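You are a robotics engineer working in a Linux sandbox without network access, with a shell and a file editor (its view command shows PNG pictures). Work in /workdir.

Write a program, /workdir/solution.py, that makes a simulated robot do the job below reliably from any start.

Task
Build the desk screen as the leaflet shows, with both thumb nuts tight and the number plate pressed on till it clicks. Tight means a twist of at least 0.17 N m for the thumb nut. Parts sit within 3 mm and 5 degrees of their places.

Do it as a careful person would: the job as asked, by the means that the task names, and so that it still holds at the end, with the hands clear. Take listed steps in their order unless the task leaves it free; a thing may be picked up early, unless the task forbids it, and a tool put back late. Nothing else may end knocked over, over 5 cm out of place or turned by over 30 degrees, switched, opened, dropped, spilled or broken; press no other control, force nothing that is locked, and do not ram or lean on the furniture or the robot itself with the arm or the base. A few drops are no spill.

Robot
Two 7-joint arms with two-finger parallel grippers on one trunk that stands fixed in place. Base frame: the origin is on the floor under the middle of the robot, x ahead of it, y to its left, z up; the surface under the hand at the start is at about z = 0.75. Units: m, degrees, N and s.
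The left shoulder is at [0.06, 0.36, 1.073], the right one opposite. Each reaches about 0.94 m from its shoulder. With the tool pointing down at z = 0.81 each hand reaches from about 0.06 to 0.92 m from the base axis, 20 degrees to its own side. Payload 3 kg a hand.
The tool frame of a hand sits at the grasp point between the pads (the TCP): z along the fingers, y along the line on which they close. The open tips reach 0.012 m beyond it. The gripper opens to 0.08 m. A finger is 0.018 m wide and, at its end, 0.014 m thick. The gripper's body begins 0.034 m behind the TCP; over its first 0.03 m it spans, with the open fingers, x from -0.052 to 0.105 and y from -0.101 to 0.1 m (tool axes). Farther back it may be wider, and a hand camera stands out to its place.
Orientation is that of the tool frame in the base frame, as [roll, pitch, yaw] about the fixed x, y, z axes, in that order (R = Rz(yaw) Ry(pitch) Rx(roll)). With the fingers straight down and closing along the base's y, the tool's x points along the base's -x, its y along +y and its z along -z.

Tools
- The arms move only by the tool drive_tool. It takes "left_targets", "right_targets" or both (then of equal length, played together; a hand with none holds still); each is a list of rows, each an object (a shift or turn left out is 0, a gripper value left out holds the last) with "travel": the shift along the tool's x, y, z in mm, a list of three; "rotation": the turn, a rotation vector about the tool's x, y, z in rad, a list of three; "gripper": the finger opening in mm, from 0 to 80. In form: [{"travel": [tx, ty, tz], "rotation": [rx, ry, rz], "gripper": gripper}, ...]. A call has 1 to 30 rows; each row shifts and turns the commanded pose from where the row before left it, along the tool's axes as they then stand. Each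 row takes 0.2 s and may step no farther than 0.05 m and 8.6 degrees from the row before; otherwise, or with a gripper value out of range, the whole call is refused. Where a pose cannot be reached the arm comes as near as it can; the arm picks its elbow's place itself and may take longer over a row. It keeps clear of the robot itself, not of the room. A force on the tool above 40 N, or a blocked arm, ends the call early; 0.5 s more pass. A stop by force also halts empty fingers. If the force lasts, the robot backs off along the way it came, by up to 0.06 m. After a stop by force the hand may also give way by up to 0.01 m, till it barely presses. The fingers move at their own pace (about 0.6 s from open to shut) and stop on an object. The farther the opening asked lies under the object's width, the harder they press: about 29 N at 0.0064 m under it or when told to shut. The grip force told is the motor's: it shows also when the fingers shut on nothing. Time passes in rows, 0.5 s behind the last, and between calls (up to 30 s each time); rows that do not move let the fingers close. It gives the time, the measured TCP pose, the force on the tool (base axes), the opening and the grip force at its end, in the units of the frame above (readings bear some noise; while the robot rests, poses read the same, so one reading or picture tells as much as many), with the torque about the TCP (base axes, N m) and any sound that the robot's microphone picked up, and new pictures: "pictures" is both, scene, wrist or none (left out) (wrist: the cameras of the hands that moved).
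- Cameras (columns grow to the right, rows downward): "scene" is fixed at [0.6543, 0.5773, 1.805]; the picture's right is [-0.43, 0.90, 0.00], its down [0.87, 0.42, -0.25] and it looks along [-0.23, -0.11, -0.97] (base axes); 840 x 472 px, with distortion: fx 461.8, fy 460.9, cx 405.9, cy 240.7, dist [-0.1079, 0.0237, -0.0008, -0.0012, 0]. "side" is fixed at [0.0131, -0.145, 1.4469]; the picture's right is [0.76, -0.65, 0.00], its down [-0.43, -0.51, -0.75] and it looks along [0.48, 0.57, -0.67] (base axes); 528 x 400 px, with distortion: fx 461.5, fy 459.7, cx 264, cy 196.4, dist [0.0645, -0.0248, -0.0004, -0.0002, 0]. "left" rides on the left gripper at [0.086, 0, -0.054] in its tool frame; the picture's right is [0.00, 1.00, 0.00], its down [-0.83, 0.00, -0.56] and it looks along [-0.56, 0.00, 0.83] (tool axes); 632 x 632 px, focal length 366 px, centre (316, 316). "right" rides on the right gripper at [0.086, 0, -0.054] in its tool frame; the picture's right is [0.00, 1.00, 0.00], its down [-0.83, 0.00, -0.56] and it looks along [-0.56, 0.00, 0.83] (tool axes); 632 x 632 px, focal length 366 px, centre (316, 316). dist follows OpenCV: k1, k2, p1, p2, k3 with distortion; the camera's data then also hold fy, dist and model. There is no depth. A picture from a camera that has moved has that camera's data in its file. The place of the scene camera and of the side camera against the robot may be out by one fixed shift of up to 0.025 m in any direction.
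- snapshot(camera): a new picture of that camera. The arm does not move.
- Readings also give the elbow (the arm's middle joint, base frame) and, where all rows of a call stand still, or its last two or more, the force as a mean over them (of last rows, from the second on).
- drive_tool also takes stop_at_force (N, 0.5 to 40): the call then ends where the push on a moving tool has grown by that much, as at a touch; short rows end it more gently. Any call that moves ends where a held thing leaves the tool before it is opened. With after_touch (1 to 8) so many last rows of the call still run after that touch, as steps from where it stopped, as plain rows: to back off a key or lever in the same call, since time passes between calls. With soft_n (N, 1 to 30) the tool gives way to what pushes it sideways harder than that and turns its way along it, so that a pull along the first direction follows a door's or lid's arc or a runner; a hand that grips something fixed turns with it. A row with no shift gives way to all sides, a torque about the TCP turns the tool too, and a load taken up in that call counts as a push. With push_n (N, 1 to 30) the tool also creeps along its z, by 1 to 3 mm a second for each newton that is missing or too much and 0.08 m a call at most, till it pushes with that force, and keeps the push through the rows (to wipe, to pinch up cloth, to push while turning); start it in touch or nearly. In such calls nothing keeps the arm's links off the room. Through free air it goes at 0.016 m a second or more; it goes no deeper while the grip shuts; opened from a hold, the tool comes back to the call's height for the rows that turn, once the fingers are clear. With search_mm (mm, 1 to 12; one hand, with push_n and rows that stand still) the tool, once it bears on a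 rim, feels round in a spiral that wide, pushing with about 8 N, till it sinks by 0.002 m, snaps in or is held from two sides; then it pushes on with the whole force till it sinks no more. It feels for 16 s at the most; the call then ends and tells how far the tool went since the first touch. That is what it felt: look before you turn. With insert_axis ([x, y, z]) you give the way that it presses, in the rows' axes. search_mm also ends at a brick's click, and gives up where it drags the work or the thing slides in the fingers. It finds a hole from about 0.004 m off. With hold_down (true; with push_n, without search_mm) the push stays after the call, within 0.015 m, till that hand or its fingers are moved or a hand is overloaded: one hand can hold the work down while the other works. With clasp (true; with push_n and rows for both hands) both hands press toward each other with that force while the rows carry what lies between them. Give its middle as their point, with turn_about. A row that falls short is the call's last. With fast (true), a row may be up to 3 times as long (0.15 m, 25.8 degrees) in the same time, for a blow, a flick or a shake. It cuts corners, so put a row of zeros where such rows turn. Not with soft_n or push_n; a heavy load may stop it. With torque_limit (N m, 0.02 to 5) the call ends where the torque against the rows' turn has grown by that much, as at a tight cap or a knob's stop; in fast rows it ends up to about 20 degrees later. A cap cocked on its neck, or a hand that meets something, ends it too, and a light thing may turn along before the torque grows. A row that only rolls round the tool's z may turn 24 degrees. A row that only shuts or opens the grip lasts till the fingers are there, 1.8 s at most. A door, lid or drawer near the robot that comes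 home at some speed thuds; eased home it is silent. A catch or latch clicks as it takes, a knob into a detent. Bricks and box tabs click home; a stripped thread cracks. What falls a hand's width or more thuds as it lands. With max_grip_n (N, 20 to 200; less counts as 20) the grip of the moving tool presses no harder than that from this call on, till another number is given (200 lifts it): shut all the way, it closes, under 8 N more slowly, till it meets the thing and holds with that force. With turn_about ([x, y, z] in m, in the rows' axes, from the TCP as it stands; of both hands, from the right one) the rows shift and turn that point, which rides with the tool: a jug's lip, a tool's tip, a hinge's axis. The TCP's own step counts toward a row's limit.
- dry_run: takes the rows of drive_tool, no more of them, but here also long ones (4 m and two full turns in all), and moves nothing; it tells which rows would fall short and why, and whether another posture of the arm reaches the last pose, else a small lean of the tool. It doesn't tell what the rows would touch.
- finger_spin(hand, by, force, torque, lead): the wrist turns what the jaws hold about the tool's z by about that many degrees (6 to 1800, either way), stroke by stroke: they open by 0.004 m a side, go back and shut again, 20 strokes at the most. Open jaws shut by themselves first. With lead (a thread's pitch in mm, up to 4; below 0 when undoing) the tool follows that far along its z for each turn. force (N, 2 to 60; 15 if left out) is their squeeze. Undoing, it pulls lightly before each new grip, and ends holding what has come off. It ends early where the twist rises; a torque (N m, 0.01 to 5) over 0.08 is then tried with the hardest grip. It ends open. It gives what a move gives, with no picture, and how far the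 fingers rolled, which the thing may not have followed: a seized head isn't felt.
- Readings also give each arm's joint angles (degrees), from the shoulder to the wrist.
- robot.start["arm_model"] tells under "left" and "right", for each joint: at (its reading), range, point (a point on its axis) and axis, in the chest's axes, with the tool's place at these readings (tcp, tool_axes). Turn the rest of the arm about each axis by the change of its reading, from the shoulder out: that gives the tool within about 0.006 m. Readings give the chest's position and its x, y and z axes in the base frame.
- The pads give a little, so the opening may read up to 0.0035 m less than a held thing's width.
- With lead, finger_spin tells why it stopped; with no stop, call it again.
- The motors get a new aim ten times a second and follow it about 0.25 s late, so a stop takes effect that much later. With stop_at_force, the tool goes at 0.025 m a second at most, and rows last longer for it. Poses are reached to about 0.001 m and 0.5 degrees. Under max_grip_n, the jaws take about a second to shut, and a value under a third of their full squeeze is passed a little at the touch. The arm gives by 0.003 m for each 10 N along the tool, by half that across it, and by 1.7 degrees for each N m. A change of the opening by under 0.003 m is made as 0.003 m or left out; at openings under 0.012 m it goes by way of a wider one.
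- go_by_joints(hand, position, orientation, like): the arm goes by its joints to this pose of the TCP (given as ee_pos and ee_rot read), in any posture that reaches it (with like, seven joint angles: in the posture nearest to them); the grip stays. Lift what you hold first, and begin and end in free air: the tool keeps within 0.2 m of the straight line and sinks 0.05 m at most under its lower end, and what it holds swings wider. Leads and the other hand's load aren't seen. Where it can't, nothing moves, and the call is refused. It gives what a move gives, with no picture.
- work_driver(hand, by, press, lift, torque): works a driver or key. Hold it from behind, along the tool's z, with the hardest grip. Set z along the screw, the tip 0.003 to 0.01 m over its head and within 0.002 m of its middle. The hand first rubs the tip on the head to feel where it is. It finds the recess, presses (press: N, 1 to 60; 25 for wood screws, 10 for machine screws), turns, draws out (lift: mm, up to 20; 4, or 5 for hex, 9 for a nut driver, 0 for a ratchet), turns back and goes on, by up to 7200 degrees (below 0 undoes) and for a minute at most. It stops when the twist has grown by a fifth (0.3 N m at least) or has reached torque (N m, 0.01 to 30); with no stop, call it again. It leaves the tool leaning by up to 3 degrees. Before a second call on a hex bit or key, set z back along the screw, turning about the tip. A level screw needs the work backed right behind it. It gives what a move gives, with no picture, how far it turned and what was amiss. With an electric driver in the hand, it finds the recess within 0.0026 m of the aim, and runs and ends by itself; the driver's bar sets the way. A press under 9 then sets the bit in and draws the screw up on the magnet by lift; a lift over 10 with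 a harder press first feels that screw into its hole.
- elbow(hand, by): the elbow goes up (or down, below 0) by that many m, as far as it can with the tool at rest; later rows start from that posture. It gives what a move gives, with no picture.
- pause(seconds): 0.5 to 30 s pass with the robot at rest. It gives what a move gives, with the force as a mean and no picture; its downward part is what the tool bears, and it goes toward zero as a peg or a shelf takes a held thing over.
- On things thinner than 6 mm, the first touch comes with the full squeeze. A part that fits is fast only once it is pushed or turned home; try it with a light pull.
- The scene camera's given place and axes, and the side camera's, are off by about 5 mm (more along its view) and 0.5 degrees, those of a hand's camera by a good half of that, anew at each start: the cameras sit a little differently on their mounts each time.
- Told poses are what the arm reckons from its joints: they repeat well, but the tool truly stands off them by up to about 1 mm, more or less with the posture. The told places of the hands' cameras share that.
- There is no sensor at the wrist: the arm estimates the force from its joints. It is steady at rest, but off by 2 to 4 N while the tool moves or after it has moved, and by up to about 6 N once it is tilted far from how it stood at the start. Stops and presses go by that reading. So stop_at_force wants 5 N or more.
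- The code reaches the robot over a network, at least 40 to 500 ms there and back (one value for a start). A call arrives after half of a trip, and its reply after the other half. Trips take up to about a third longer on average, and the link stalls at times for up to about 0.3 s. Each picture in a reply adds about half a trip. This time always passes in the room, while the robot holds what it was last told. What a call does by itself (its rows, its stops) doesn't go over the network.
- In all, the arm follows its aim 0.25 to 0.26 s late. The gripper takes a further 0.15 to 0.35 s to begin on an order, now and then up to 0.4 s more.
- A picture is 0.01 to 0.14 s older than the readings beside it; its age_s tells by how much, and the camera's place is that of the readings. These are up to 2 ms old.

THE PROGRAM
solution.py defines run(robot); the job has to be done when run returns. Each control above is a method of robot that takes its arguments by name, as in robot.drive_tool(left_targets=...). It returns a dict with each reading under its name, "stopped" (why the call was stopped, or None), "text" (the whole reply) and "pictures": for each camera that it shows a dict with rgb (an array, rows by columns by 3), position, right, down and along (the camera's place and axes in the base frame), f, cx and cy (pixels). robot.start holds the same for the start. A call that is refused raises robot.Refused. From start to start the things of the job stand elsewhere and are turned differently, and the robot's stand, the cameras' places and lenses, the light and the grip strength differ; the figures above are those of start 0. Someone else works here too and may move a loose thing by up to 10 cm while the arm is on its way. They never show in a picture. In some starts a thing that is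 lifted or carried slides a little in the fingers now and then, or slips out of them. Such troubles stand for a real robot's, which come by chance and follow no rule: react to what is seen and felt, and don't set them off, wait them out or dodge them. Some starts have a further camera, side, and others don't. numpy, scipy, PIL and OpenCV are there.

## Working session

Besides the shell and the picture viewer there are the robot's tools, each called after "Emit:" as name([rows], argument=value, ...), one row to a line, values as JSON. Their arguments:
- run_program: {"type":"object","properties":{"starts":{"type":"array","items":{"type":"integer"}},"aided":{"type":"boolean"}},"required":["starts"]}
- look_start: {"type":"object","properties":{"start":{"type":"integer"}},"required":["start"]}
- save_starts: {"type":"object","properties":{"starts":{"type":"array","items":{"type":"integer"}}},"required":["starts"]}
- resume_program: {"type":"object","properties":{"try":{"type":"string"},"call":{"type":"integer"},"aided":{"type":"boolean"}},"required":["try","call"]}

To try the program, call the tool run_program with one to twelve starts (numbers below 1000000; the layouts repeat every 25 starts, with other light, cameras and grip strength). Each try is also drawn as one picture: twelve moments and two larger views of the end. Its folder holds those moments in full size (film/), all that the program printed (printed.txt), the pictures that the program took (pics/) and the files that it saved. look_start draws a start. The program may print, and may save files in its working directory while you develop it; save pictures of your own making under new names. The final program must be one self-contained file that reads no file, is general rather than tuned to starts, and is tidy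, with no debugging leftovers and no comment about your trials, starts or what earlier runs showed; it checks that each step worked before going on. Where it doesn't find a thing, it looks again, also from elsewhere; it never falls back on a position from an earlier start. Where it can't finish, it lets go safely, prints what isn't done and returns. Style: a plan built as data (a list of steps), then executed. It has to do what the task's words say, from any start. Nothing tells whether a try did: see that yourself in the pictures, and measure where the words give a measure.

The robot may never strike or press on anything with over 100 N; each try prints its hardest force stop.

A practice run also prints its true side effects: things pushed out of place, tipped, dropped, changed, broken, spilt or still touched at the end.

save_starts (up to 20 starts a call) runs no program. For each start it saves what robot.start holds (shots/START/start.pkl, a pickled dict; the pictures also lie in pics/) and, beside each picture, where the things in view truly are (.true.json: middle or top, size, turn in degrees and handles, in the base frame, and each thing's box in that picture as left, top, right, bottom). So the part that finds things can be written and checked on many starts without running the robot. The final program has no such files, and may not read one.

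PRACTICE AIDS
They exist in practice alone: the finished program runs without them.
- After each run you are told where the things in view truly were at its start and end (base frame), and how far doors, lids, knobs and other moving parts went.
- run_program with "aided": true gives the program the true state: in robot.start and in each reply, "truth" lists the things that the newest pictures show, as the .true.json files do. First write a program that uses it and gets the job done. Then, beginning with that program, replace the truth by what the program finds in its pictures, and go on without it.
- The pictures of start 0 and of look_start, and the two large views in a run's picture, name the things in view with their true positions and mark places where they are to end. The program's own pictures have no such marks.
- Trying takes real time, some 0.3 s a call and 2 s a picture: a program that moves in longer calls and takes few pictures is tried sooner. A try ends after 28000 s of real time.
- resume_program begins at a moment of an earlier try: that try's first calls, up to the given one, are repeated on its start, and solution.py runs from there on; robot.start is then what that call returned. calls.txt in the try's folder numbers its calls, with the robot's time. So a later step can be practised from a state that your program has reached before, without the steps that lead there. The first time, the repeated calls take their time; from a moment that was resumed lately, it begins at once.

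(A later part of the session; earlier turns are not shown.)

Emit:
run_program(starts=[101101,112202,123305,134407,145508,156610,167711,178813,189914,201016,212117,223222])

```text
start 101101: the program ran to its end; ended at 1144 s after 245 calls; force stops 0; side effects: none; picture: runs/050_start101101/film.png
truly, at the start (base frame, m): screen foot middle [0.476, 0.405, 0.769], turned -12.0 degrees; grooved post middle [0.515, 0.248, 0.862], turned -95.0 degrees; grooved post middle [0.594, 0.241, 0.862], turned -5.0 degrees; pin board middle [0.461, 0.825, 0.804], turned -10.0 degrees; joining rail middle [0.443, 0.721, 0.782], turned -10.0 degrees; frosted pane middle [0.452, 0.77, 0.787], turned -10.0 degrees; top rail middle [0.476, 0.151, 0.777], turned -5.0 degrees; thumb nut middle [0.46, 0.199, 0.779], turned -95.0 degrees; thumb nut middle [0.55, 0.192, 0.78], turned -95.0 degrees; number plate middle [0.4, 0.257, 0.792], turned -5.0 degrees; fittings board middle [0.481, 0.205, 0.761], turned -95.0 degrees; panel stand middle [0.452, 0.775, 0.761], turned -100.0 degrees
truly, at the end (base frame, m): screen foot middle [0.475, 0.42, 0.769], turned -24.0 degrees; grooved post middle [0.337, 0.48, 0.87], turned -24.0 degrees; grooved post middle [0.613, 0.359, 0.87], turned 156.0 degrees; pin board middle [0.475, 0.42, 0.838], turned -24.0 degrees; joining rail middle [0.475, 0.419, 0.893], turned -24.0 degrees; frosted pane middle [0.475, 0.419, 0.927], turned -24.0 degrees; top rail middle [0.475, 0.419, 0.963], turned -24.0 degrees; thumb nut middle [0.617, 0.357, 0.976], turned 95.0 degrees; thumb nut middle [0.333, 0.481, 0.976], turned 15.0 degrees; number plate middle [0.475, 0.419, 0.988], turned -24.0 degrees; panel stand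 middle [0.452, 0.775, 0.761], turned -99.0 degrees
The desk screen is built.

start 112202: the program ran to its end; ended at 1043 s after 253 calls; force stops 0; side effects: none; picture: runs/050_start112202/film.png
truly, at the start (base frame, m): screen foot middle [0.513, 0.466, 0.769], turned -19.0 degrees; grooved post middle [0.57, 0.146, 0.862], turned -100.0 degrees; grooved post middle [0.649, 0.132, 0.862], turned -10.0 degrees; pin board middle [0.503, 0.8, 0.804], turned 13.0 degrees; joining rail middle [0.526, 0.697, 0.782], turned 13.0 degrees; frosted pane middle [0.515, 0.746, 0.787], turned 13.0 degrees; top rail middle [0.523, 0.053, 0.777], turned -10.0 degrees; thumb nut middle [0.512, 0.103, 0.779], turned -100.0 degrees; thumb nut middle [0.601, 0.087, 0.78], turned -100.0 degrees; number plate middle [0.457, 0.166, 0.792], turned -10.0 degrees; fittings board middle [0.533, 0.107, 0.761], turned -100.0 degrees
truly, at the end (base frame, m): screen foot middle [0.513, 0.466, 0.769], turned -19.0 degrees; grooved post middle [0.371, 0.514, 0.869], turned -19.0 degrees; grooved post middle [0.655, 0.418, 0.869], turned 160.0 degrees; pin board middle [0.513, 0.466, 0.838], turned -19.0 degrees; joining rail middle [0.513, 0.466, 0.893], turned -19.0 degrees; frosted pane middle [0.513, 0.466, 0.927], turned -19.0 degrees; top rail middle [0.514, 0.467, 0.963], turned -19.0 degrees; thumb nut middle [0.659, 0.417, 0.975], turned 72.0 degrees; thumb nut middle [0.368, 0.516, 0.975], turned 12.0 degrees; number plate middle [0.514, 0.467, 0.988], turned -19.0 degrees; panel stand middle [0.514, 0.751, 0.761], turned -77.0 degrees
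The desk screen is built.

start 123305: the program ran to its end; ended at 1030 s after 234 calls; force stops 0; side effects: none; picture: runs/050_start123305/film.png
truly, at the start (base frame, m): screen foot middle [0.563, 0.325, 0.769], turned 174.0 degrees; grooved post middle [0.481, 0.147, 0.862], turned -83.0 degrees; grooved post middle [0.56, 0.156, 0.862], turned 7.0 degrees; pin board middle [0.485, 0.653, 0.804], turned -22.0 degrees; joining rail middle [0.446, 0.555, 0.782], turned -22.0 degrees; frosted pane middle [0.465, 0.602, 0.787], turned -22.0 degrees; top rail middle [0.462, 0.044, 0.777], turned 7.0 degrees; thumb nut middle [0.437, 0.088, 0.779], turned -83.0 degrees; thumb nut middle [0.526, 0.098, 0.78], turned -83.0 degrees; number plate middle [0.366, 0.134, 0.792], turned 7.0 degrees; panel stand middle [0.467, 0.607, 0.761], turned -112.0 degrees; fittings board middle [0.456, 0.098, 0.761], turned -83.0 degrees; light switch rocker middle [0.885, 0.1, 1.193], turned to 7.0 degrees (shut -7.0, open 7.0); screen leaflet middle [0.775, 0.68, 0.883], turned -90.0 degrees
truly, at the end (base frame, m): screen foot middle [0.563, 0.325, 0.769], turned 174.0 degrees; grooved post middle [0.413, 0.34, 0.869], turned -6.0 degrees; grooved post middle [0.712, 0.311, 0.869], turned 173.0 degrees; pin board middle [0.563, 0.325, 0.838], turned -6.0 degrees; joining rail middle [0.562, 0.325, 0.893], turned -6.0 degrees; frosted pane middle [0.562, 0.325, 0.927], turned -6.0 degrees; top rail middle [0.564, 0.326, 0.963], turned -6.0 degrees; thumb nut middle [0.716, 0.31, 0.975], turned 96.0 degrees; thumb nut middle [0.409, 0.34, 0.975], turned -29.0 degrees; number plate middle [0.564, 0.326, 0.988], turned -6.0 degrees; panel stand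 middle [0.467, 0.607, 0.761], turned -112.0 degrees
truly, parts that move: light switch rocker turns from -7 (shut) to 7 (open) degrees: 7 at the start, 7 to 7 on the way, 7 at the end
The desk screen is built.

start 134407: the program ran to its end; ended at 1080 s after 246 calls; force stops 0; side effects: none; picture: runs/050_start134407/film.png
truly, at the start (base frame, m): screen foot middle [0.516, 0.427, 0.769], turned 35.0 degrees; grooved post middle [0.537, 0.148, 0.862], turned -74.0 degrees; grooved post middle [0.614, 0.17, 0.862], turned 16.0 degrees; pin board middle [0.488, 0.797, 0.804], turned 24.0 degrees; joining rail middle [0.53, 0.701, 0.782], turned 24.0 degrees; frosted pane middle [0.51, 0.747, 0.787], turned 24.0 degrees; top rail middle [0.535, 0.044, 0.777], turned 16.0 degrees; thumb nut middle [0.503, 0.083, 0.779], turned -74.0 degrees; thumb nut middle [0.59, 0.108, 0.78], turned -74.0 degrees; number plate middle [0.426, 0.117, 0.792], turned 16.0 degrees; fittings board middle [0.52, 0.097, 0.761], turned -74.0 degrees; light switch rocker middle [0.935, 0.1, 1.193], turned to 7.0 degrees (shut -7.0, open 7.0); panel stand middle [0.508, 0.752, 0.761], turned -66.0 degrees
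truly, at the end (base frame, m): screen foot middle [0.516, 0.427, 0.769], turned 35.0 degrees; grooved post middle [0.393, 0.341, 0.869], turned 34.0 degrees; grooved post middle [0.638, 0.514, 0.869], turned -146.0 degrees; pin board middle [0.515, 0.428, 0.838], turned 35.0 degrees; joining rail middle [0.516, 0.428, 0.893], turned 35.0 degrees; frosted pane middle [0.516, 0.427, 0.927], turned 35.0 degrees; top rail middle [0.516, 0.427, 0.963], turned 35.0 degrees; thumb nut middle [0.39, 0.339, 0.975], turned -20.0 degrees; thumb nut middle [0.641, 0.516, 0.975], turned 12.0 degrees; number plate middle [0.516, 0.427, 0.988], turned 35.0 degrees; panel stand middle [0.508, 0.752, 0.761], turned -66.0 degrees
truly, parts that move: light switch rocker turns from -7 (shut) to 7 (open) degrees: 7 at the start, 7 to 7 on the way, 7 at the end
While trying to screw the first thumb nut tight: the first thumb nut is not where it was
The desk screen is built.

start 145508: the program ran to its end; ended at 1174 s after 273 calls; force stops 0; side effects: none; picture: runs/050_start145508/film.png
truly, at the start (base frame, m): screen foot middle [0.533, 0.094, 0.769], turned -143.0 degrees; grooved post middle [0.658, -0.185, 0.862], turned -110.0 degrees; grooved post middle [0.733, -0.212, 0.862], turned -20.0 degrees; pin board middle [0.499, 0.429, 0.804], turned -6.0 degrees; joining rail middle [0.488, 0.324, 0.782], turned -6.0 degrees; frosted pane middle [0.493, 0.374, 0.787], turned -6.0 degrees; top rail middle [0.596, -0.269, 0.777], turned -20.0 degrees; thumb nut middle [0.593, -0.218, 0.779], turned -110.0 degrees; thumb nut middle [0.678, -0.248, 0.78], turned -110.0 degrees; number plate middle [0.55, -0.146, 0.792], turned -20.0 degrees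; panel stand middle [0.494, 0.379, 0.761], turned -96.0 degrees; screen leaflet middle [0.825, 0.33, 0.883], turned -90.0 degrees; light switch rocker middle [0.935, -0.25, 1.193], turned to 7.0 degrees (shut -7.0, open 7.0); fittings board middle [0.615, -0.217, 0.761], turned -110.0 degrees
truly, at the end (base frame, m): screen foot middle [0.503, 0.066, 0.769], turned -155.0 degrees; grooved post middle [0.638, 0.13, 0.87], turned -156.0 degrees; grooved post middle [0.368, 0.001, 0.87], turned 24.0 degrees; pin board middle [0.503, 0.066, 0.838], turned 25.0 degrees; joining rail middle [0.503, 0.066, 0.893], turned 25.0 degrees; frosted pane middle [0.503, 0.066, 0.927], turned 25.0 degrees; top rail middle [0.502, 0.066, 0.963], turned 26.0 degrees; thumb nut middle [0.642, 0.131, 0.976], turned -12.0 degrees; thumb nut middle [0.364, 0.0, 0.976], turned 127.0 degrees; number plate middle [0.503, 0.066, 0.988], turned 26.0 degrees; panel stand middle [0.494, 0.379, 0.761], turned -96.0 degrees
truly, parts that move: light switch rocker turns from -7 (shut) to 7 (open) degrees: 7 at the start, 7 to 7 on the way, 7 at the end
While trying to stand the first post in its socket: the first post slipped out of the fingers
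The desk screen is built.

start 156610: the program ran to its end; ended at 1102 s after 232 calls; force stops 0; side effects: none; picture: runs/050_start156610/film.png
truly, at the start (base frame, m): screen foot middle [0.478, 0.067, 0.769], turned 24.0 degrees; grooved post middle [0.621, -0.15, 0.862], turned -91.0 degrees; grooved post middle [0.701, -0.151, 0.862], turned -1.0 degrees; pin board middle [0.438, 0.452, 0.804], turned 6.0 degrees; joining rail middle [0.448, 0.348, 0.782], turned 6.0 degrees; frosted pane middle [0.443, 0.397, 0.787], turned 6.0 degrees; top rail middle [0.59, -0.25, 0.777], turned -1.0 degrees; thumb nut middle [0.57, -0.202, 0.779], turned -91.0 degrees; thumb nut middle [0.66, -0.204, 0.78], turned -91.0 degrees; number plate middle [0.506, -0.149, 0.792], turned -1.0 degrees; fittings board middle [0.59, -0.195, 0.761], turned -91.0 degrees; light switch rocker middle [0.885, -0.2, 1.193], turned to 7.0 degrees (shut -7.0, open 7.0); panel stand middle [0.443, 0.402, 0.761], turned -84.0 degrees; screen leaflet middle [0.775, 0.38, 0.883], turned -90.0 degrees
truly, at the end (base frame, m): screen foot middle [0.478, 0.067, 0.769], turned 24.0 degrees; grooved post middle [0.615, 0.128, 0.869], turned -157.0 degrees; grooved post middle [0.341, 0.007, 0.869], turned 23.0 degrees; pin board middle [0.478, 0.068, 0.838], turned 24.0 degrees; joining rail middle [0.478, 0.068, 0.893], turned 24.0 degrees; frosted pane middle [0.478, 0.068, 0.927], turned 24.0 degrees; top rail middle [0.478, 0.067, 0.963], turned 24.0 degrees; thumb nut middle [0.337, 0.005, 0.975], turned 124.0 degrees; thumb nut middle [0.619, 0.13, 0.975], turned -174.0 degrees; number plate middle [0.478, 0.067, 0.988], turned 24.0 degrees; panel stand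 middle [0.443, 0.402, 0.761], turned -84.0 degrees
truly, parts that move: light switch rocker turns from -7 (shut) to 7 (open) degrees: 7 at the start, 7 to 7 on the way, 7 at the end
The desk screen is built.

start 167711: the program ran to its end; ended at 1004 s after 222 calls; force stops 0; side effects: none; picture: runs/050_start167711/film.png
truly, at the start (base frame, m): screen foot middle [0.557, 0.086, 0.769], turned 156.0 degrees; grooved post middle [0.663, -0.161, 0.862], turned -110.0 degrees; grooved post middle [0.738, -0.189, 0.862], turned -20.0 degrees; pin board middle [0.554, 0.479, 0.804], turned -9.0 degrees; joining rail middle [0.537, 0.375, 0.782], turned -9.0 degrees; frosted pane middle [0.545, 0.424, 0.787], turned -9.0 degrees; top rail middle [0.601, -0.245, 0.777], turned -20.0 degrees; thumb nut middle [0.598, -0.194, 0.779], turned -110.0 degrees; thumb nut middle [0.683, -0.225, 0.78], turned -110.0 degrees; number plate middle [0.555, -0.122, 0.792], turned -20.0 degrees; light switch rocker middle [0.985, -0.2, 1.193], turned to 7.0 degrees (shut -7.0, open 7.0); fittings board middle [0.62, -0.193, 0.761], turned -110.0 degrees; screen leaflet middle [0.862, 0.381, 0.883], turned -87.0 degrees; panel stand middle [0.546, 0.429, 0.761], turned -99.0 degrees
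truly, at the end (base frame, m): screen foot middle [0.557, 0.086, 0.769], turned 156.0 degrees; grooved post middle [0.693, 0.025, 0.869], turned 154.0 degrees; grooved post middle [0.42, 0.148, 0.869], turned -25.0 degrees; pin board middle [0.557, 0.086, 0.838], turned -24.0 degrees; joining rail middle [0.557, 0.086, 0.893], turned -24.0 degrees; frosted pane middle [0.557, 0.086, 0.927], turned -24.0 degrees; top rail middle [0.557, 0.086, 0.963], turned -24.0 degrees; thumb nut middle [0.416, 0.15, 0.975], turned 109.0 degrees; thumb nut middle [0.697, 0.023, 0.975], turned 147.0 degrees; number plate middle [0.557, 0.086, 0.988], turned -24.0 degrees; panel stand middle [0.546, 0.429, 0.761], turned -99.0 degrees
truly, parts that move: light switch rocker turns from -7 (shut) to 7 (open) degrees: 7 at the start, 7 to 7 on the way, 7 at the end
The desk screen is built.

start 178813: the program ran to its end; ended at 1087 s after 240 calls; force stops 0; side effects: none; picture: runs/050_start178813/film.png
truly, at the start (base frame, m): screen foot middle [0.558, 0.399, 0.769], turned 4.0 degrees; grooved post middle [0.557, 0.196, 0.862], turned -96.0 degrees; grooved post middle [0.636, 0.188, 0.862], turned -6.0 degrees; pin board middle [0.479, 0.789, 0.804], turned 7.0 degrees; joining rail middle [0.491, 0.685, 0.782], turned 7.0 degrees; frosted pane middle [0.485, 0.734, 0.787], turned 7.0 degrees; top rail middle [0.516, 0.1, 0.777], turned -6.0 degrees; thumb nut middle [0.501, 0.149, 0.779], turned -96.0 degrees; thumb nut middle [0.591, 0.139, 0.78], turned -96.0 degrees; number plate middle [0.442, 0.209, 0.792], turned -6.0 degrees; fittings board middle [0.522, 0.155, 0.761], turned -96.0 degrees; panel stand middle [0.485, 0.739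, 0.761], turned -83.0 degrees; light switch rocker middle [0.885, 0.15, 1.193], turned to 7.0 degrees (shut -7.0, open 7.0)
truly, at the end (base frame, m): screen foot middle [0.558, 0.399, 0.769], turned 4.0 degrees; grooved post middle [0.409, 0.388, 0.87], turned 3.0 degrees; grooved post middle [0.707, 0.409, 0.87], turned -177.0 degrees; pin board middle [0.558, 0.399, 0.838], turned 4.0 degrees; joining rail middle [0.558, 0.399, 0.893], turned 4.0 degrees; frosted pane middle [0.558, 0.399, 0.927], turned 4.0 degrees; top rail middle [0.558, 0.399, 0.963], turned 4.0 degrees; thumb nut middle [0.711, 0.409, 0.975], turned 93.0 degrees; thumb nut middle [0.405, 0.388, 0.975], turned -18.0 degrees; number plate middle [0.558, 0.399, 0.988], turned 4.0 degrees; panel stand middle [0.485, 0.739, 0.761], turned -83.0 degrees
truly, parts that move: light switch rocker turns from -7 (shut) to 7 (open) degrees: 7 at the start, 7 to 7 on the way, 7 at the end
The desk screen is built.

start 189914: the program ran to its end; ended at 520 s after 119 calls; force stops 0; side effects: none; picture: runs/050_start189914/film.png
truly, at the start (base frame, m): screen foot middle [0.461, 0.028, 0.769], turned 173.0 degrees; grooved post middle [0.594, -0.154, 0.862], turned -104.0 degrees; grooved post middle [0.671, -0.173, 0.862], turned -14.0 degrees; pin board middle [0.465, 0.375, 0.804], turned -17.0 degrees; joining rail middle [0.435, 0.275, 0.782], turned -17.0 degrees; frosted pane middle [0.45, 0.323, 0.787], turned -17.0 degrees; top rail middle [0.54, -0.243, 0.777], turned -14.0 degrees; thumb nut middle [0.532, -0.193, 0.779], turned -104.0 degrees; thumb nut middle [0.62, -0.215, 0.78], turned -104.0 degrees; number plate middle [0.482, -0.126, 0.792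], turned -14.0 degrees; fittings board middle [0.554, -0.19, 0.761], turned -104.0 degrees; screen leaflet middle [0.743, 0.346, 0.883], turned -90.0 degrees; light switch rocker middle [0.885, -0.2, 1.193], turned to 7.0 degrees (shut -7.0, open 7.0); panel stand middle [0.451, 0.327, 0.761], turned -107.0 degrees
truly, at the end (base frame, m): screen foot middle [0.461, 0.028, 0.769], turned 173.0 degrees; grooved post middle [0.61, 0.01, 0.869], turned 173.0 degrees; grooved post middle [0.313, 0.047, 0.869], turned -7.0 degrees; pin board middle [0.471, 0.389, 0.807], turned -17.0 degrees; joining rail middle [0.435, 0.273, 0.782], turned -17.0 degrees; frosted pane middle [0.449, 0.321, 0.787], turned -17.0 degrees; top rail middle [0.54, -0.243, 0.777], turned -14.0 degrees; thumb nut middle [0.532, -0.193, 0.779], turned -104.0 degrees; thumb nut middle [0.62, -0.215, 0.78], turned -104.0 degrees; number plate middle [0.482, -0.126, 0.792], turned -14.0 degrees; panel stand middle [0.45, 0.326, 0.761], turned -107.0 degrees
truly, parts that move: light switch rocker turns from -7 (shut) to 7 (open) degrees: 7 at the start, 7 to 7 on the way, 7 at the end
While trying to stand the first post in its socket: the first post slipped out of the fingers
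While trying to slide the pin board into the grooves: the pin board slipped out of the fingers
While trying to slide the pin board into the grooves: the pin board slid in the fingers
While trying to slide the pin board into the grooves: the pin board is not where it was
While trying to slide the pin board into the grooves: the pin board is not where it was
While trying to slide the pin board into the grooves: the pin board is not where it was
While trying to slide the pin board into the grooves: the pin board is not where it was
Not done: slide the pin board into the grooves; slide the joining rail onto the pin board; slide the frosted pane into the joining rail; lay the top rail over the studs; screw the first thumb nut tight; screw the second thumb nut tight; press the number plate on till it clicks

start 201016: the program ran to its end; ended at 1163 s after 256 calls; force stops 0; side effects: none; picture: runs/050_start201016/film.png
truly, at the start (base frame, m): screen foot middle [0.555, 0.062, 0.769], turned 86.0 degrees; grooved post middle [0.588, -0.224, 0.862], turned -101.0 degrees; grooved post middle [0.667, -0.239, 0.862], turned -11.0 degrees; pin board middle [0.49, 0.418, 0.804], turned 10.0 degrees; joining rail middle [0.509, 0.315, 0.782], turned 10.0 degrees; frosted pane middle [0.5, 0.364, 0.787], turned 10.0 degrees; top rail middle [0.54, -0.317, 0.777], turned -11.0 degrees; thumb nut middle [0.529, -0.267, 0.779], turned -101.0 degrees; thumb nut middle [0.618, -0.284, 0.78], turned -101.0 degrees; number plate middle [0.476, -0.202, 0.792], turned -11.0 degrees; fittings board middle [0.55, -0.263, 0.761], turned -101.0 degrees; screen leaflet middle [0.804, 0.225, 0.883], turned -88.0 degrees; panel stand middle [0.499, 0.369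, 0.761], turned -80.0 degrees
truly, at the end (base frame, m): screen foot middle [0.57, 0.031, 0.769], turned 104.0 degrees; grooved post middle [0.532, 0.176, 0.87], turned -76.0 degrees; grooved post middle [0.606, -0.114, 0.87], turned 103.0 degrees; pin board middle [0.569, 0.031, 0.838], turned -76.0 degrees; joining rail middle [0.569, 0.031, 0.893], turned -76.0 degrees; frosted pane middle [0.569, 0.031, 0.927], turned -76.0 degrees; top rail middle [0.569, 0.03, 0.963], turned 104.0 degrees; thumb nut middle [0.531, 0.18, 0.975], turned 79.0 degrees; thumb nut middle [0.607, -0.118, 0.975], turned 162.0 degrees; number plate middle [0.568, 0.03, 0.988], turned -76.0 degrees; panel stand middle [0.5, 0.368, 0.761], turned -80.0 degrees
truly, parts that move: light switch rocker turns from -7 (shut) to 7 (open) degrees: 7 at the start, 7 to 7 on the way, 7 at the end
The desk screen is built.

start 212117: the program ran to its end; ended at 1172 s after 268 calls; force stops 0; side effects: none; picture: runs/050_start212117/film.png
truly, at the start (base frame, m): screen foot middle [0.445, 0.424, 0.769], turned -74.0 degrees; grooved post middle [0.575, 0.124, 0.862], turned -89.0 degrees; grooved post middle [0.655, 0.125, 0.862], turned 1.0 degrees; pin board middle [0.51, 0.798, 0.804], turned 1.0 degrees; joining rail middle [0.511, 0.693, 0.782], turned 1.0 degrees; frosted pane middle [0.51, 0.743, 0.787], turned 1.0 degrees; top rail middle [0.546, 0.024, 0.777], turned 1.0 degrees; thumb nut middle [0.525, 0.071, 0.779], turned -89.0 degrees; thumb nut middle [0.615, 0.072, 0.78], turned -89.0 degrees; number plate middle [0.46, 0.123, 0.792], turned 1.0 degrees; fittings board middle [0.545, 0.079, 0.761], turned -89.0 degrees; light switch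 rocker middle [0.934, 0.1, 1.193], turned to 7.0 degrees (shut -7.0, open 7.0); panel stand middle [0.51, 0.748, 0.761], turned -89.0 degrees
truly, at the end (base frame, m): screen foot middle [0.413, 0.425, 0.769], turned -91.0 degrees; grooved post middle [0.417, 0.575, 0.869], turned -92.0 degrees; grooved post middle [0.409, 0.275, 0.869], turned 87.0 degrees; pin board middle [0.413, 0.425, 0.838], turned 89.0 degrees; joining rail middle [0.413, 0.425, 0.893], turned 89.0 degrees; frosted pane middle [0.413, 0.425, 0.927], turned 89.0 degrees; top rail middle [0.414, 0.425, 0.963], turned 89.0 degrees; thumb nut middle [0.409, 0.271, 0.975], turned 80.0 degrees; thumb nut middle [0.417, 0.579, 0.975], turned -29.0 degrees; number plate middle [0.414, 0.425, 0.988], turned 88.0 degrees; panel stand middle [0.51, 0.748, 0.761], turned -89.0 degrees
truly, parts that move: light switch rocker turns from -7 (shut) to 7 (open) degrees: 7 at the start, 7 to 7 on the way, 7 at the end
The desk screen is built.

start 223222: the program ran to its end; ended at 1143 s after 264 calls; force stops 0; side effects: none; picture: runs/050_start223222/film.png
truly, at the start (base frame, m): screen foot middle [0.464, 0.438, 0.769], turned -27.0 degrees; grooved post middle [0.592, 0.23, 0.862], turned -76.0 degrees; grooved post middle [0.669, 0.249, 0.862], turned 14.0 degrees; pin board middle [0.497, 0.761, 0.804], turned -10.0 degrees; joining rail middle [0.478, 0.657, 0.782], turned -10.0 degrees; frosted pane middle [0.487, 0.706, 0.787], turned -10.0 degrees; top rail middle [0.586, 0.126, 0.777], turned 14.0 degrees; thumb nut middle [0.555, 0.167, 0.779], turned -76.0 degrees; thumb nut middle [0.643, 0.188, 0.78], turned -76.0 degrees; number plate middle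 [0.48, 0.203, 0.792], turned 14.0 degrees; fittings board middle [0.573, 0.179, 0.761], turned -76.0 degrees; light switch rocker middle [0.884, 0.15, 1.193], turned to 7.0 degrees (shut -7.0, open 7.0); panel stand middle [0.488, 0.711, 0.761], turned -100.0 degrees
truly, at the end (base frame, m): screen foot middle [0.493, 0.438, 0.769], turned -3.0 degrees; grooved post middle [0.343, 0.446, 0.869], turned -4.0 degrees; grooved post middle [0.643, 0.43, 0.869], turned 176.0 degrees; pin board middle [0.493, 0.437, 0.838], turned -3.0 degrees; joining rail middle [0.493, 0.437, 0.893], turned -3.0 degrees; frosted pane middle [0.492, 0.437, 0.927], turned -3.0 degrees; top rail middle [0.493, 0.439, 0.963], turned -3.0 degrees; thumb nut middle [0.647, 0.429, 0.975], turned 94.0 degrees; thumb nut middle [0.339, 0.446, 0.975], turned 19.0 degrees; number plate middle [0.493, 0.439, 0.988], turned -3.0 degrees; panel stand middle [0.488, 0.711, 0.761], turned -100.0 degrees
truly, parts that move: light switch rocker turns from -7 (shut) to 7 (open) degrees: 7 at the start, 7 to 7 on the way, 7 at the end
While trying to screw the first thumb nut tight: the first thumb nut has to be taken anew
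The desk screen is built.
```

```bash
cd /workdir && ls src dev && wc -l src/*.py && cat runs/050_start189914/log.txt | cut -c1-220 | tail -80
```

```text
dev:
base.py
crop.py
e1.py
e10.py
e11.py
e12.py
e2.py
e3.py
e4.py
e5.py
e6.py
e7.py
e8.py
e9.py
ed.py
f1.py
f2.py
f3.py
fake.py
fing.pkl
fing.py
fk.sh
hooks.py
lg.sh
m.png
m2.png
m3.png
meas.py
meas0.pkl
meas0_cam.pkl
mk.sh
mos.py
ov
plan.py
res.sh
rp.py
src_v1
src_v2
src_v3
src_v4
src_v5
src_v6
src_v7
src_v8
src_v9
summ.py
t10.py
t11.py
t12.py
t13.py
t14.py
t2.py
t3.py
t5.py
t6.py
t7.py
t8.py
t9.py
t_vis.py
x1.py
x2.py
x3.py
x4.py
x5.py
x6.py
x7.py

src:
a_geom.py
b_shape.py
c_kit.py
d_vision.py
e_arm.py
f_cell.py
g_places.py
h_jobs.py
i_plan.py
   95 src/a_geom.py
  116 src/b_shape.py
  131 src/c_kit.py
  305 src/d_vision.py
  296 src/e_arm.py
  326 src/f_cell.py
  172 src/g_places.py
  398 src/h_jobs.py
   72 src/i_plan.py
 1911 total
[ 409.4 #102] locate first post  [49] q0.84 moved [-0.09 -0.67  0.29 -0.12  0.08 -0.51] [609.33   9.81 762.52] y172.72 t0.15
[ 415.7 #103] locate pin board  [50] q0.34 moved [ 1.33 -0.43  0.01 -0.13  0.18 -0.32] [469.96 367.33 754.13] y-16.84 t0.13
[ 415.7 #103] locate pin board  [50] q0.34 moved [ 1.36 -0.5   0.09  0.08  0.08 -0.34] [469.96 367.24 754.09] y-16.86 t0.11
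[ 415.7 #103] locate pin board  [50] q0.34 moved [ 1.33 -0.42 -0.85  0.11  0.11 -1.82] [469.98 367.36 754.15] y-16.85 t0.15
[ 415.7 #103] locate pin board  [50] q0.34 moved [ 1.24 -0.22 -0.75  0.15  0.12  1.1 ] [469.92 367.51 754.25] y-16.93 t0.19
[ 415.7 #103] locate pin board  [50] q0.34 moved [ 1.31 -0.45  1.12  0.09  0.09 -0.33] [469.93 367.3  754.12] y-16.86 t0.12
[ 415.7 #103] TROUBLE Trouble the pin board is not where it was
While trying to slide the pin board into the grooves: the pin board is not where it was
[ 426.4 #105] weigh panel stand 51 q0.72 [450.13 325.08 749.77] y-16.66 t0.01
[ 426.4 #105] locate pin board  [51] q0.23 moved [-4.27  1.59 -0.19  0.11  0.04  0.52] [460.83 375.72 753.81] y-16.13 t0.11
[ 426.4 #105] locate pin board  [51] q0.38 moved [-0.26 -1.32 -0.42  0.19  0.04  0.37] [432.17 314.93 771.58] y-16.69 t0.19
[ 426.4 #105] locate pin board  [51] q0.49 moved [15.06 -1.27 -0.09  0.34  0.06 -0.46] [460.96 306.83 771.91] y-16.09 t0.35
[ 426.4 #105] locate pin board  [51] q0.60 moved [11.32 -1.35 -0.54 -0.01  0.13  0.36] [469.23 303.5  771.46] y-16.71 t0.13
[ 426.4 #105] locate pin board  [51] q0.24 moved [-5.82 -1.49 -0.05  0.01  0.04  0.41] [412.8  320.39 771.95] y-16.66 t0.04
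[ 426.4 #105] locate pin board  [51] q0.44 moved [ 0.36  2.23  0.02 -0.1   0.    0.35] [433.81 276.14 772.02] y-16.71 t0.10
[ 426.4 #105] locate pin board  [51] q0.46 moved [18.66  2.83  0.12 -0.05 -0.02  0.4 ] [463.47 267.34 772.12] y-16.67 t0.06
[ 426.4 #105] locate pin board  [51] q0.09 moved [-0.04  0.18  0.06  0.07 -0.    0.44] [398.83 284.3  772.06] y-16.62 t0.07
[ 426.4 #105] locate pin board  [51] q0.41 moved [-15.61  -1.42  -0.21   0.23   0.02   0.39] [391.47 327.34 771.79] y-16.68 t0.23
[ 435.2 #106] weigh panel stand 52 q0.89 [450.   324.95 749.72] y-16.71 t0.00
[ 435.2 #106] locate pin board  [52] q0.31 moved [-1.9  -0.58 -0.25  0.04 -0.14  0.14] [462.39 372.83 753.75] y-16.57 t0.14
[ 435.2 #106] locate pin board  [52] q0.45 moved [ 5.51 -2.58  0.15 -0.14  0.06  0.35] [457.32 304.02 772.15] y-16.71 t0.15
[ 435.2 #106] locate pin board  [52] q0.46 moved [ 2.87 -1.34  0.07  0.3   0.1   0.45] [467.16 301.98 772.07] y-16.62 t0.32
[ 435.2 #106] locate pin board  [52] q0.50 moved [-19.36  -2.13  -0.08   0.14  -0.06   0.29] [413.68 317.76 771.92] y-16.77 t0.16
[ 435.2 #106] locate pin board  [52] q0.30 moved [-18.81  -2.23  -0.07   0.25  -0.05   0.31] [402.17 321.5  771.93] y-16.76 t0.26
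[ 435.2 #106] locate pin board  [52] q0.50 moved [ 0.61 -2.9  -0.16 -0.23 -0.03  0.02] [420.54 271.16 771.84] y-17.04 t0.23
[ 435.2 #106] locate pin board  [52] q0.31 moved [15.07 -3.63 -0.24 -0.    0.04 -1.06] [490.34 294.56 771.76] y-16.70 t0.04
[ 435.2 #106] locate pin board  [52] q0.49 moved [ 0.68  3.21  0.21  0.03 -0.01  0.39] [456.4  266.98 772.21] y-16.67 t0.03
[ 435.2 #106] locate pin board  [52] q0.43 moved [ 0.57 -3.61 -0.02 -0.13  0.01 -0.41] [408.29 274.49 771.98] y-17.48 t0.13
[ 445.8 #107] weigh panel stand 53 q0.65 [449.86 325.23 749.34] y-16.65 t0.01
[ 445.8 #107] locate pin board  [53] q0.42 moved [ 5.63 -3.9  -0.33  0.01  0.16  0.55] [468.46 367.78 753.67] y-16.10 t0.16
[ 445.8 #107] locate pin board  [53] q0.41 moved [19.14 -0.24  0.18 -0.18 -0.08  0.39] [461.04 316.26 772.18] y-16.68 t0.20
[ 445.8 #107] locate pin board  [53] q0.56 moved [ 0.65 -0.36  0.02 -0.2  -0.01  0.41] [423.32 327.58 772.02] y-16.66 t0.20
[ 445.8 #107] locate pin board  [53] q0.50 moved [-0.13  0.03 -0.05 -0.19  0.04  0.43] [454.69 318.18 771.95] y-16.64 t0.20
[ 445.8 #107] locate pin board  [53] q0.10 moved [ 0.8  -0.76  0.04 -0.19 -0.01  0.43] [411.35 331.15 772.04] y-16.64 t0.19
[ 445.8 #107] locate pin board  [53] q0.38 moved [ 0.34 -0.69  0.04  0.07  0.02  0.36] [422.93 275.35 772.04] y-16.70 t0.07
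[ 445.8 #107] locate pin board  [53] q0.33 moved [-3.74 -0.57 -0.03 -0.04  0.03  0.39] [431.06 272.66 771.97] y-16.68 t0.05
[ 445.8 #107] locate pin board  [53] q0.31 moved [-0.56 -3.11 -0.08  0.12 -0.01  0.41] [435.36 281.3  771.92] y-16.65 t0.12
[ 445.8 #107] locate pin board  [53] q0.44 moved [ 0.44 -1.56 -0.22 -0.14  0.13  0.32] [466.77 314.49 771.78] y-16.74 t0.19
[ 445.8 #107] TRANSFER pin board left 45 place [ 0.  0. 38.] grip [ 0.  0. 76.] 0
[ 456.4 #108] locate second post  [54] q0.81 moved [-1.09  0.9  -0.04  0.16  0.31  0.89] [313.5   46.52 761.23] y-7.06 t0.29
[ 461.1 #109] locate first post  [55] q0.89 moved [-0.59  1.24 -0.03  0.16  0.08  0.22] [609.76   8.5  762.5 ] y172.94 t0.20
[ 467.1 #110] locate pin board  [56] q0.17 moved [-1.52  1.05  0.18 -0.02 -0.18 -0.5 ] [467.29 369.21 753.85] y-16.60 t0.01
[ 467.1 #110] locate pin board  [56] q0.16 moved [-1.78 -0.18 -0.11 -0.23 -0.07 -0.88] [466.69 368.1  753.89] y-16.98 t0.24
[ 467.1 #110] locate pin board  [56] q0.18 moved [-3.46  1.26 -0.68 -0.02 -0.14 -0.77] [465.43 369.87 754.32] y-15.37 t0.14
[ 467.1 #110] locate pin board  [56] q0.16 moved [-1.39  0.49 -0.82 -0.07  0.02  0.4 ] [467.28 368.66 754.18] y-17.20 t0.07
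[ 467.1 #110] locate pin board  [56] q0.20 moved [-0.34 -0.01  0.73  0.03  0.03 -0.42] [468.12 367.86 753.73] y-16.52 t0.04
[ 467.1 #110] TROUBLE Trouble the pin board is not where it was
While trying to slide the pin board into the grooves: the pin board is not where it was
[ 475.6 #112] weigh panel stand 57 q0.78 [449.99 325.35 749.62] y-16.71 t0.00
[ 475.6 #112] locate pin board  [57] q0.28 moved [-1.87 -1.02 -0.06 -0.02 -0.01 -0.08] [462.29 372.8  753.94] y-16.80 t0.02
[ 475.6 #112] locate pin board  [57] q0.22 moved [ 0.75 -1.33 -0.03  0.25  0.04  0.36] [440.79 310.28 771.97] y-16.71 t0.26
[ 475.6 #112] locate pin board  [57] q0.39 moved [ 0.81 -1.38 -0.09  0.32  0.02  0.36] [454.83 306.22 771.91] y-16.71 t0.32
[ 475.6 #112] locate pin board  [57] q0.23 moved [-11.27  -2.11  -0.07   0.05  -0.04   0.33] [417.07 317.07 771.93] y-16.74 t0.06
[ 475.6 #112] locate pin board  [57] q0.53 moved [10.72 -1.33  0.04  0.09  0.03  0.41] [476.32 299.36 772.04] y-16.65 t0.10
[ 475.6 #112] locate pin board  [57] q0.36 moved [-17.    -2.25  -0.02   0.27   0.03   0.46] [399.54 322.62 771.98] y-16.61 t0.27
[ 475.6 #112] locate pin board  [57] q0.44 moved [-0.57  3.19 -0.19  0.18  0.01  0.39] [438.84 272.99 771.81] y-16.68 t0.18
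[ 475.6 #112] locate pin board  [57] q0.49 moved [ 0.01 -0.16  0.08 -0.15 -0.    0.79] [454.42 265.62 772.08] y-14.84 t0.15
[ 475.6 #112] locate pin board  [57] q0.51 moved [-0.32 -2.82  0.06 -0.1   0.01  0.05] [401.33 277.18 772.06] y-17.02 t0.10
[ 484.5 #113] weigh panel stand 58 q0.59 [451.08 324.86 749.51] y-16.65 t0.01
[ 484.5 #113] locate pin board  [58] q0.40 moved [ 1.05 -3.38 -0.08  0.37  0.   -0.01] [464.4  369.69 753.92] y-16.73 t0.37
[ 484.5 #113] locate pin board  [58] q0.47 moved [ 0.14 -1.97 -0.23 -0.71 -0.    0.4 ] [458.01 317.85 771.77] y-16.67 t0.71
[ 484.5 #113] locate pin board  [58] q0.24 moved [-0.1  -1.39  0.17 -0.36  0.01 -0.86] [429.98 324.46 772.17] y-16.50 t0.36
[ 484.5 #113] locate pin board  [58] q0.51 moved [-8.91 -3.42  0.04 -0.24  0.    0.37] [460.94 315.12 772.04] y-16.70 t0.24
[ 484.5 #113] locate pin board  [58] q0.40 moved [10.48 -2.16 -0.05 -0.19 -0.01  0.39] [455.85 316.64 771.95] y-16.68 t0.19
[ 484.5 #113] locate pin board  [58] q0.35 moved [-0.59  2.99 -0.02  0.18 -0.05 -0.07] [428.69 290.81 771.98] y-15.70 t0.19
[ 484.5 #113] locate pin board  [58] q0.46 moved [ 9.71  0.54 -0.01 -0.66 -0.02 -1.03] [491.96 307.68 771.99] y-16.67 t0.66
[ 484.5 #113] locate pin board  [58] q0.36 moved [11.33 -2.47  0.04 -0.08 -0.07  0.47] [470.57 272.09 772.04] y-16.60 t0.10
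[ 484.5 #113] locate pin board  [58] q0.30 moved [ 3.01 -0.59  0.44  0.13  0.07  0.32] [461.17 264.33 772.44] y-16.74 t0.15
[ 484.5 #113] TRANSFER pin board left 45 place [ 0.  0. 38.] grip [ 0.  0. 76.] 0
[ 499.5 #115] locate second post  [59] q0.70 moved [-0.75 -1.15  0.63 -0.23  0.21 -0.44] [312.61  45.47 761.86] y-7.51 t0.41
[ 504.1 #116] locate first post  [60] q0.83 moved [ 0.16  0.68 -0.31  0.28 -0.05  0.13] [609.52   7.84 762.19] y173.06 t0.48
[ 510.4 #117] locate pin board  [61] q0.22 moved [-0.32 -2.49  0.06 -0.44 -0.01 -0.42] [463.38 367.4  753.96] y-17.15 t0.07
[ 510.4 #117] locate pin board  [61] q0.18 moved [-0.6  -0.11  0.05 -0.11  0.08 -0.13] [463.79 369.76 754.05] y-16.86 t0.13
[ 510.4 #117] locate pin board  [61] q0.24 moved [-1.42 -2.72 -0.8   0.06  0.27 -0.08] [462.32 367.44 754.2 ] y-15.31 t0.27
[ 510.4 #117] locate pin board  [61] q0.23 moved [-0.12 -0.08 -1.19 -0.16 -0.13 -0.01] [464.26 369.65 753.81] y-18.24 t0.21
[ 510.4 #117] locate pin board  [61] q0.18 moved [-0.23 -0.92  0.75 -0.22 -0.02 -0.01] [463.92 368.88 753.75] y-16.73 t0.22
[ 510.4 #117] TROUBLE Trouble the pin board is not where it was
While trying to slide the pin board into the grooves: the pin board is not where it was
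[ 510.4 #117] STEP slide the pin board into the grooves False 5
Not done: slide the pin board into the grooves; slide the joining rail onto the pin board; slide the frosted pane into the joining rail; lay the top rail over the studs; screw the first thumb nut tight; screw the second 
```

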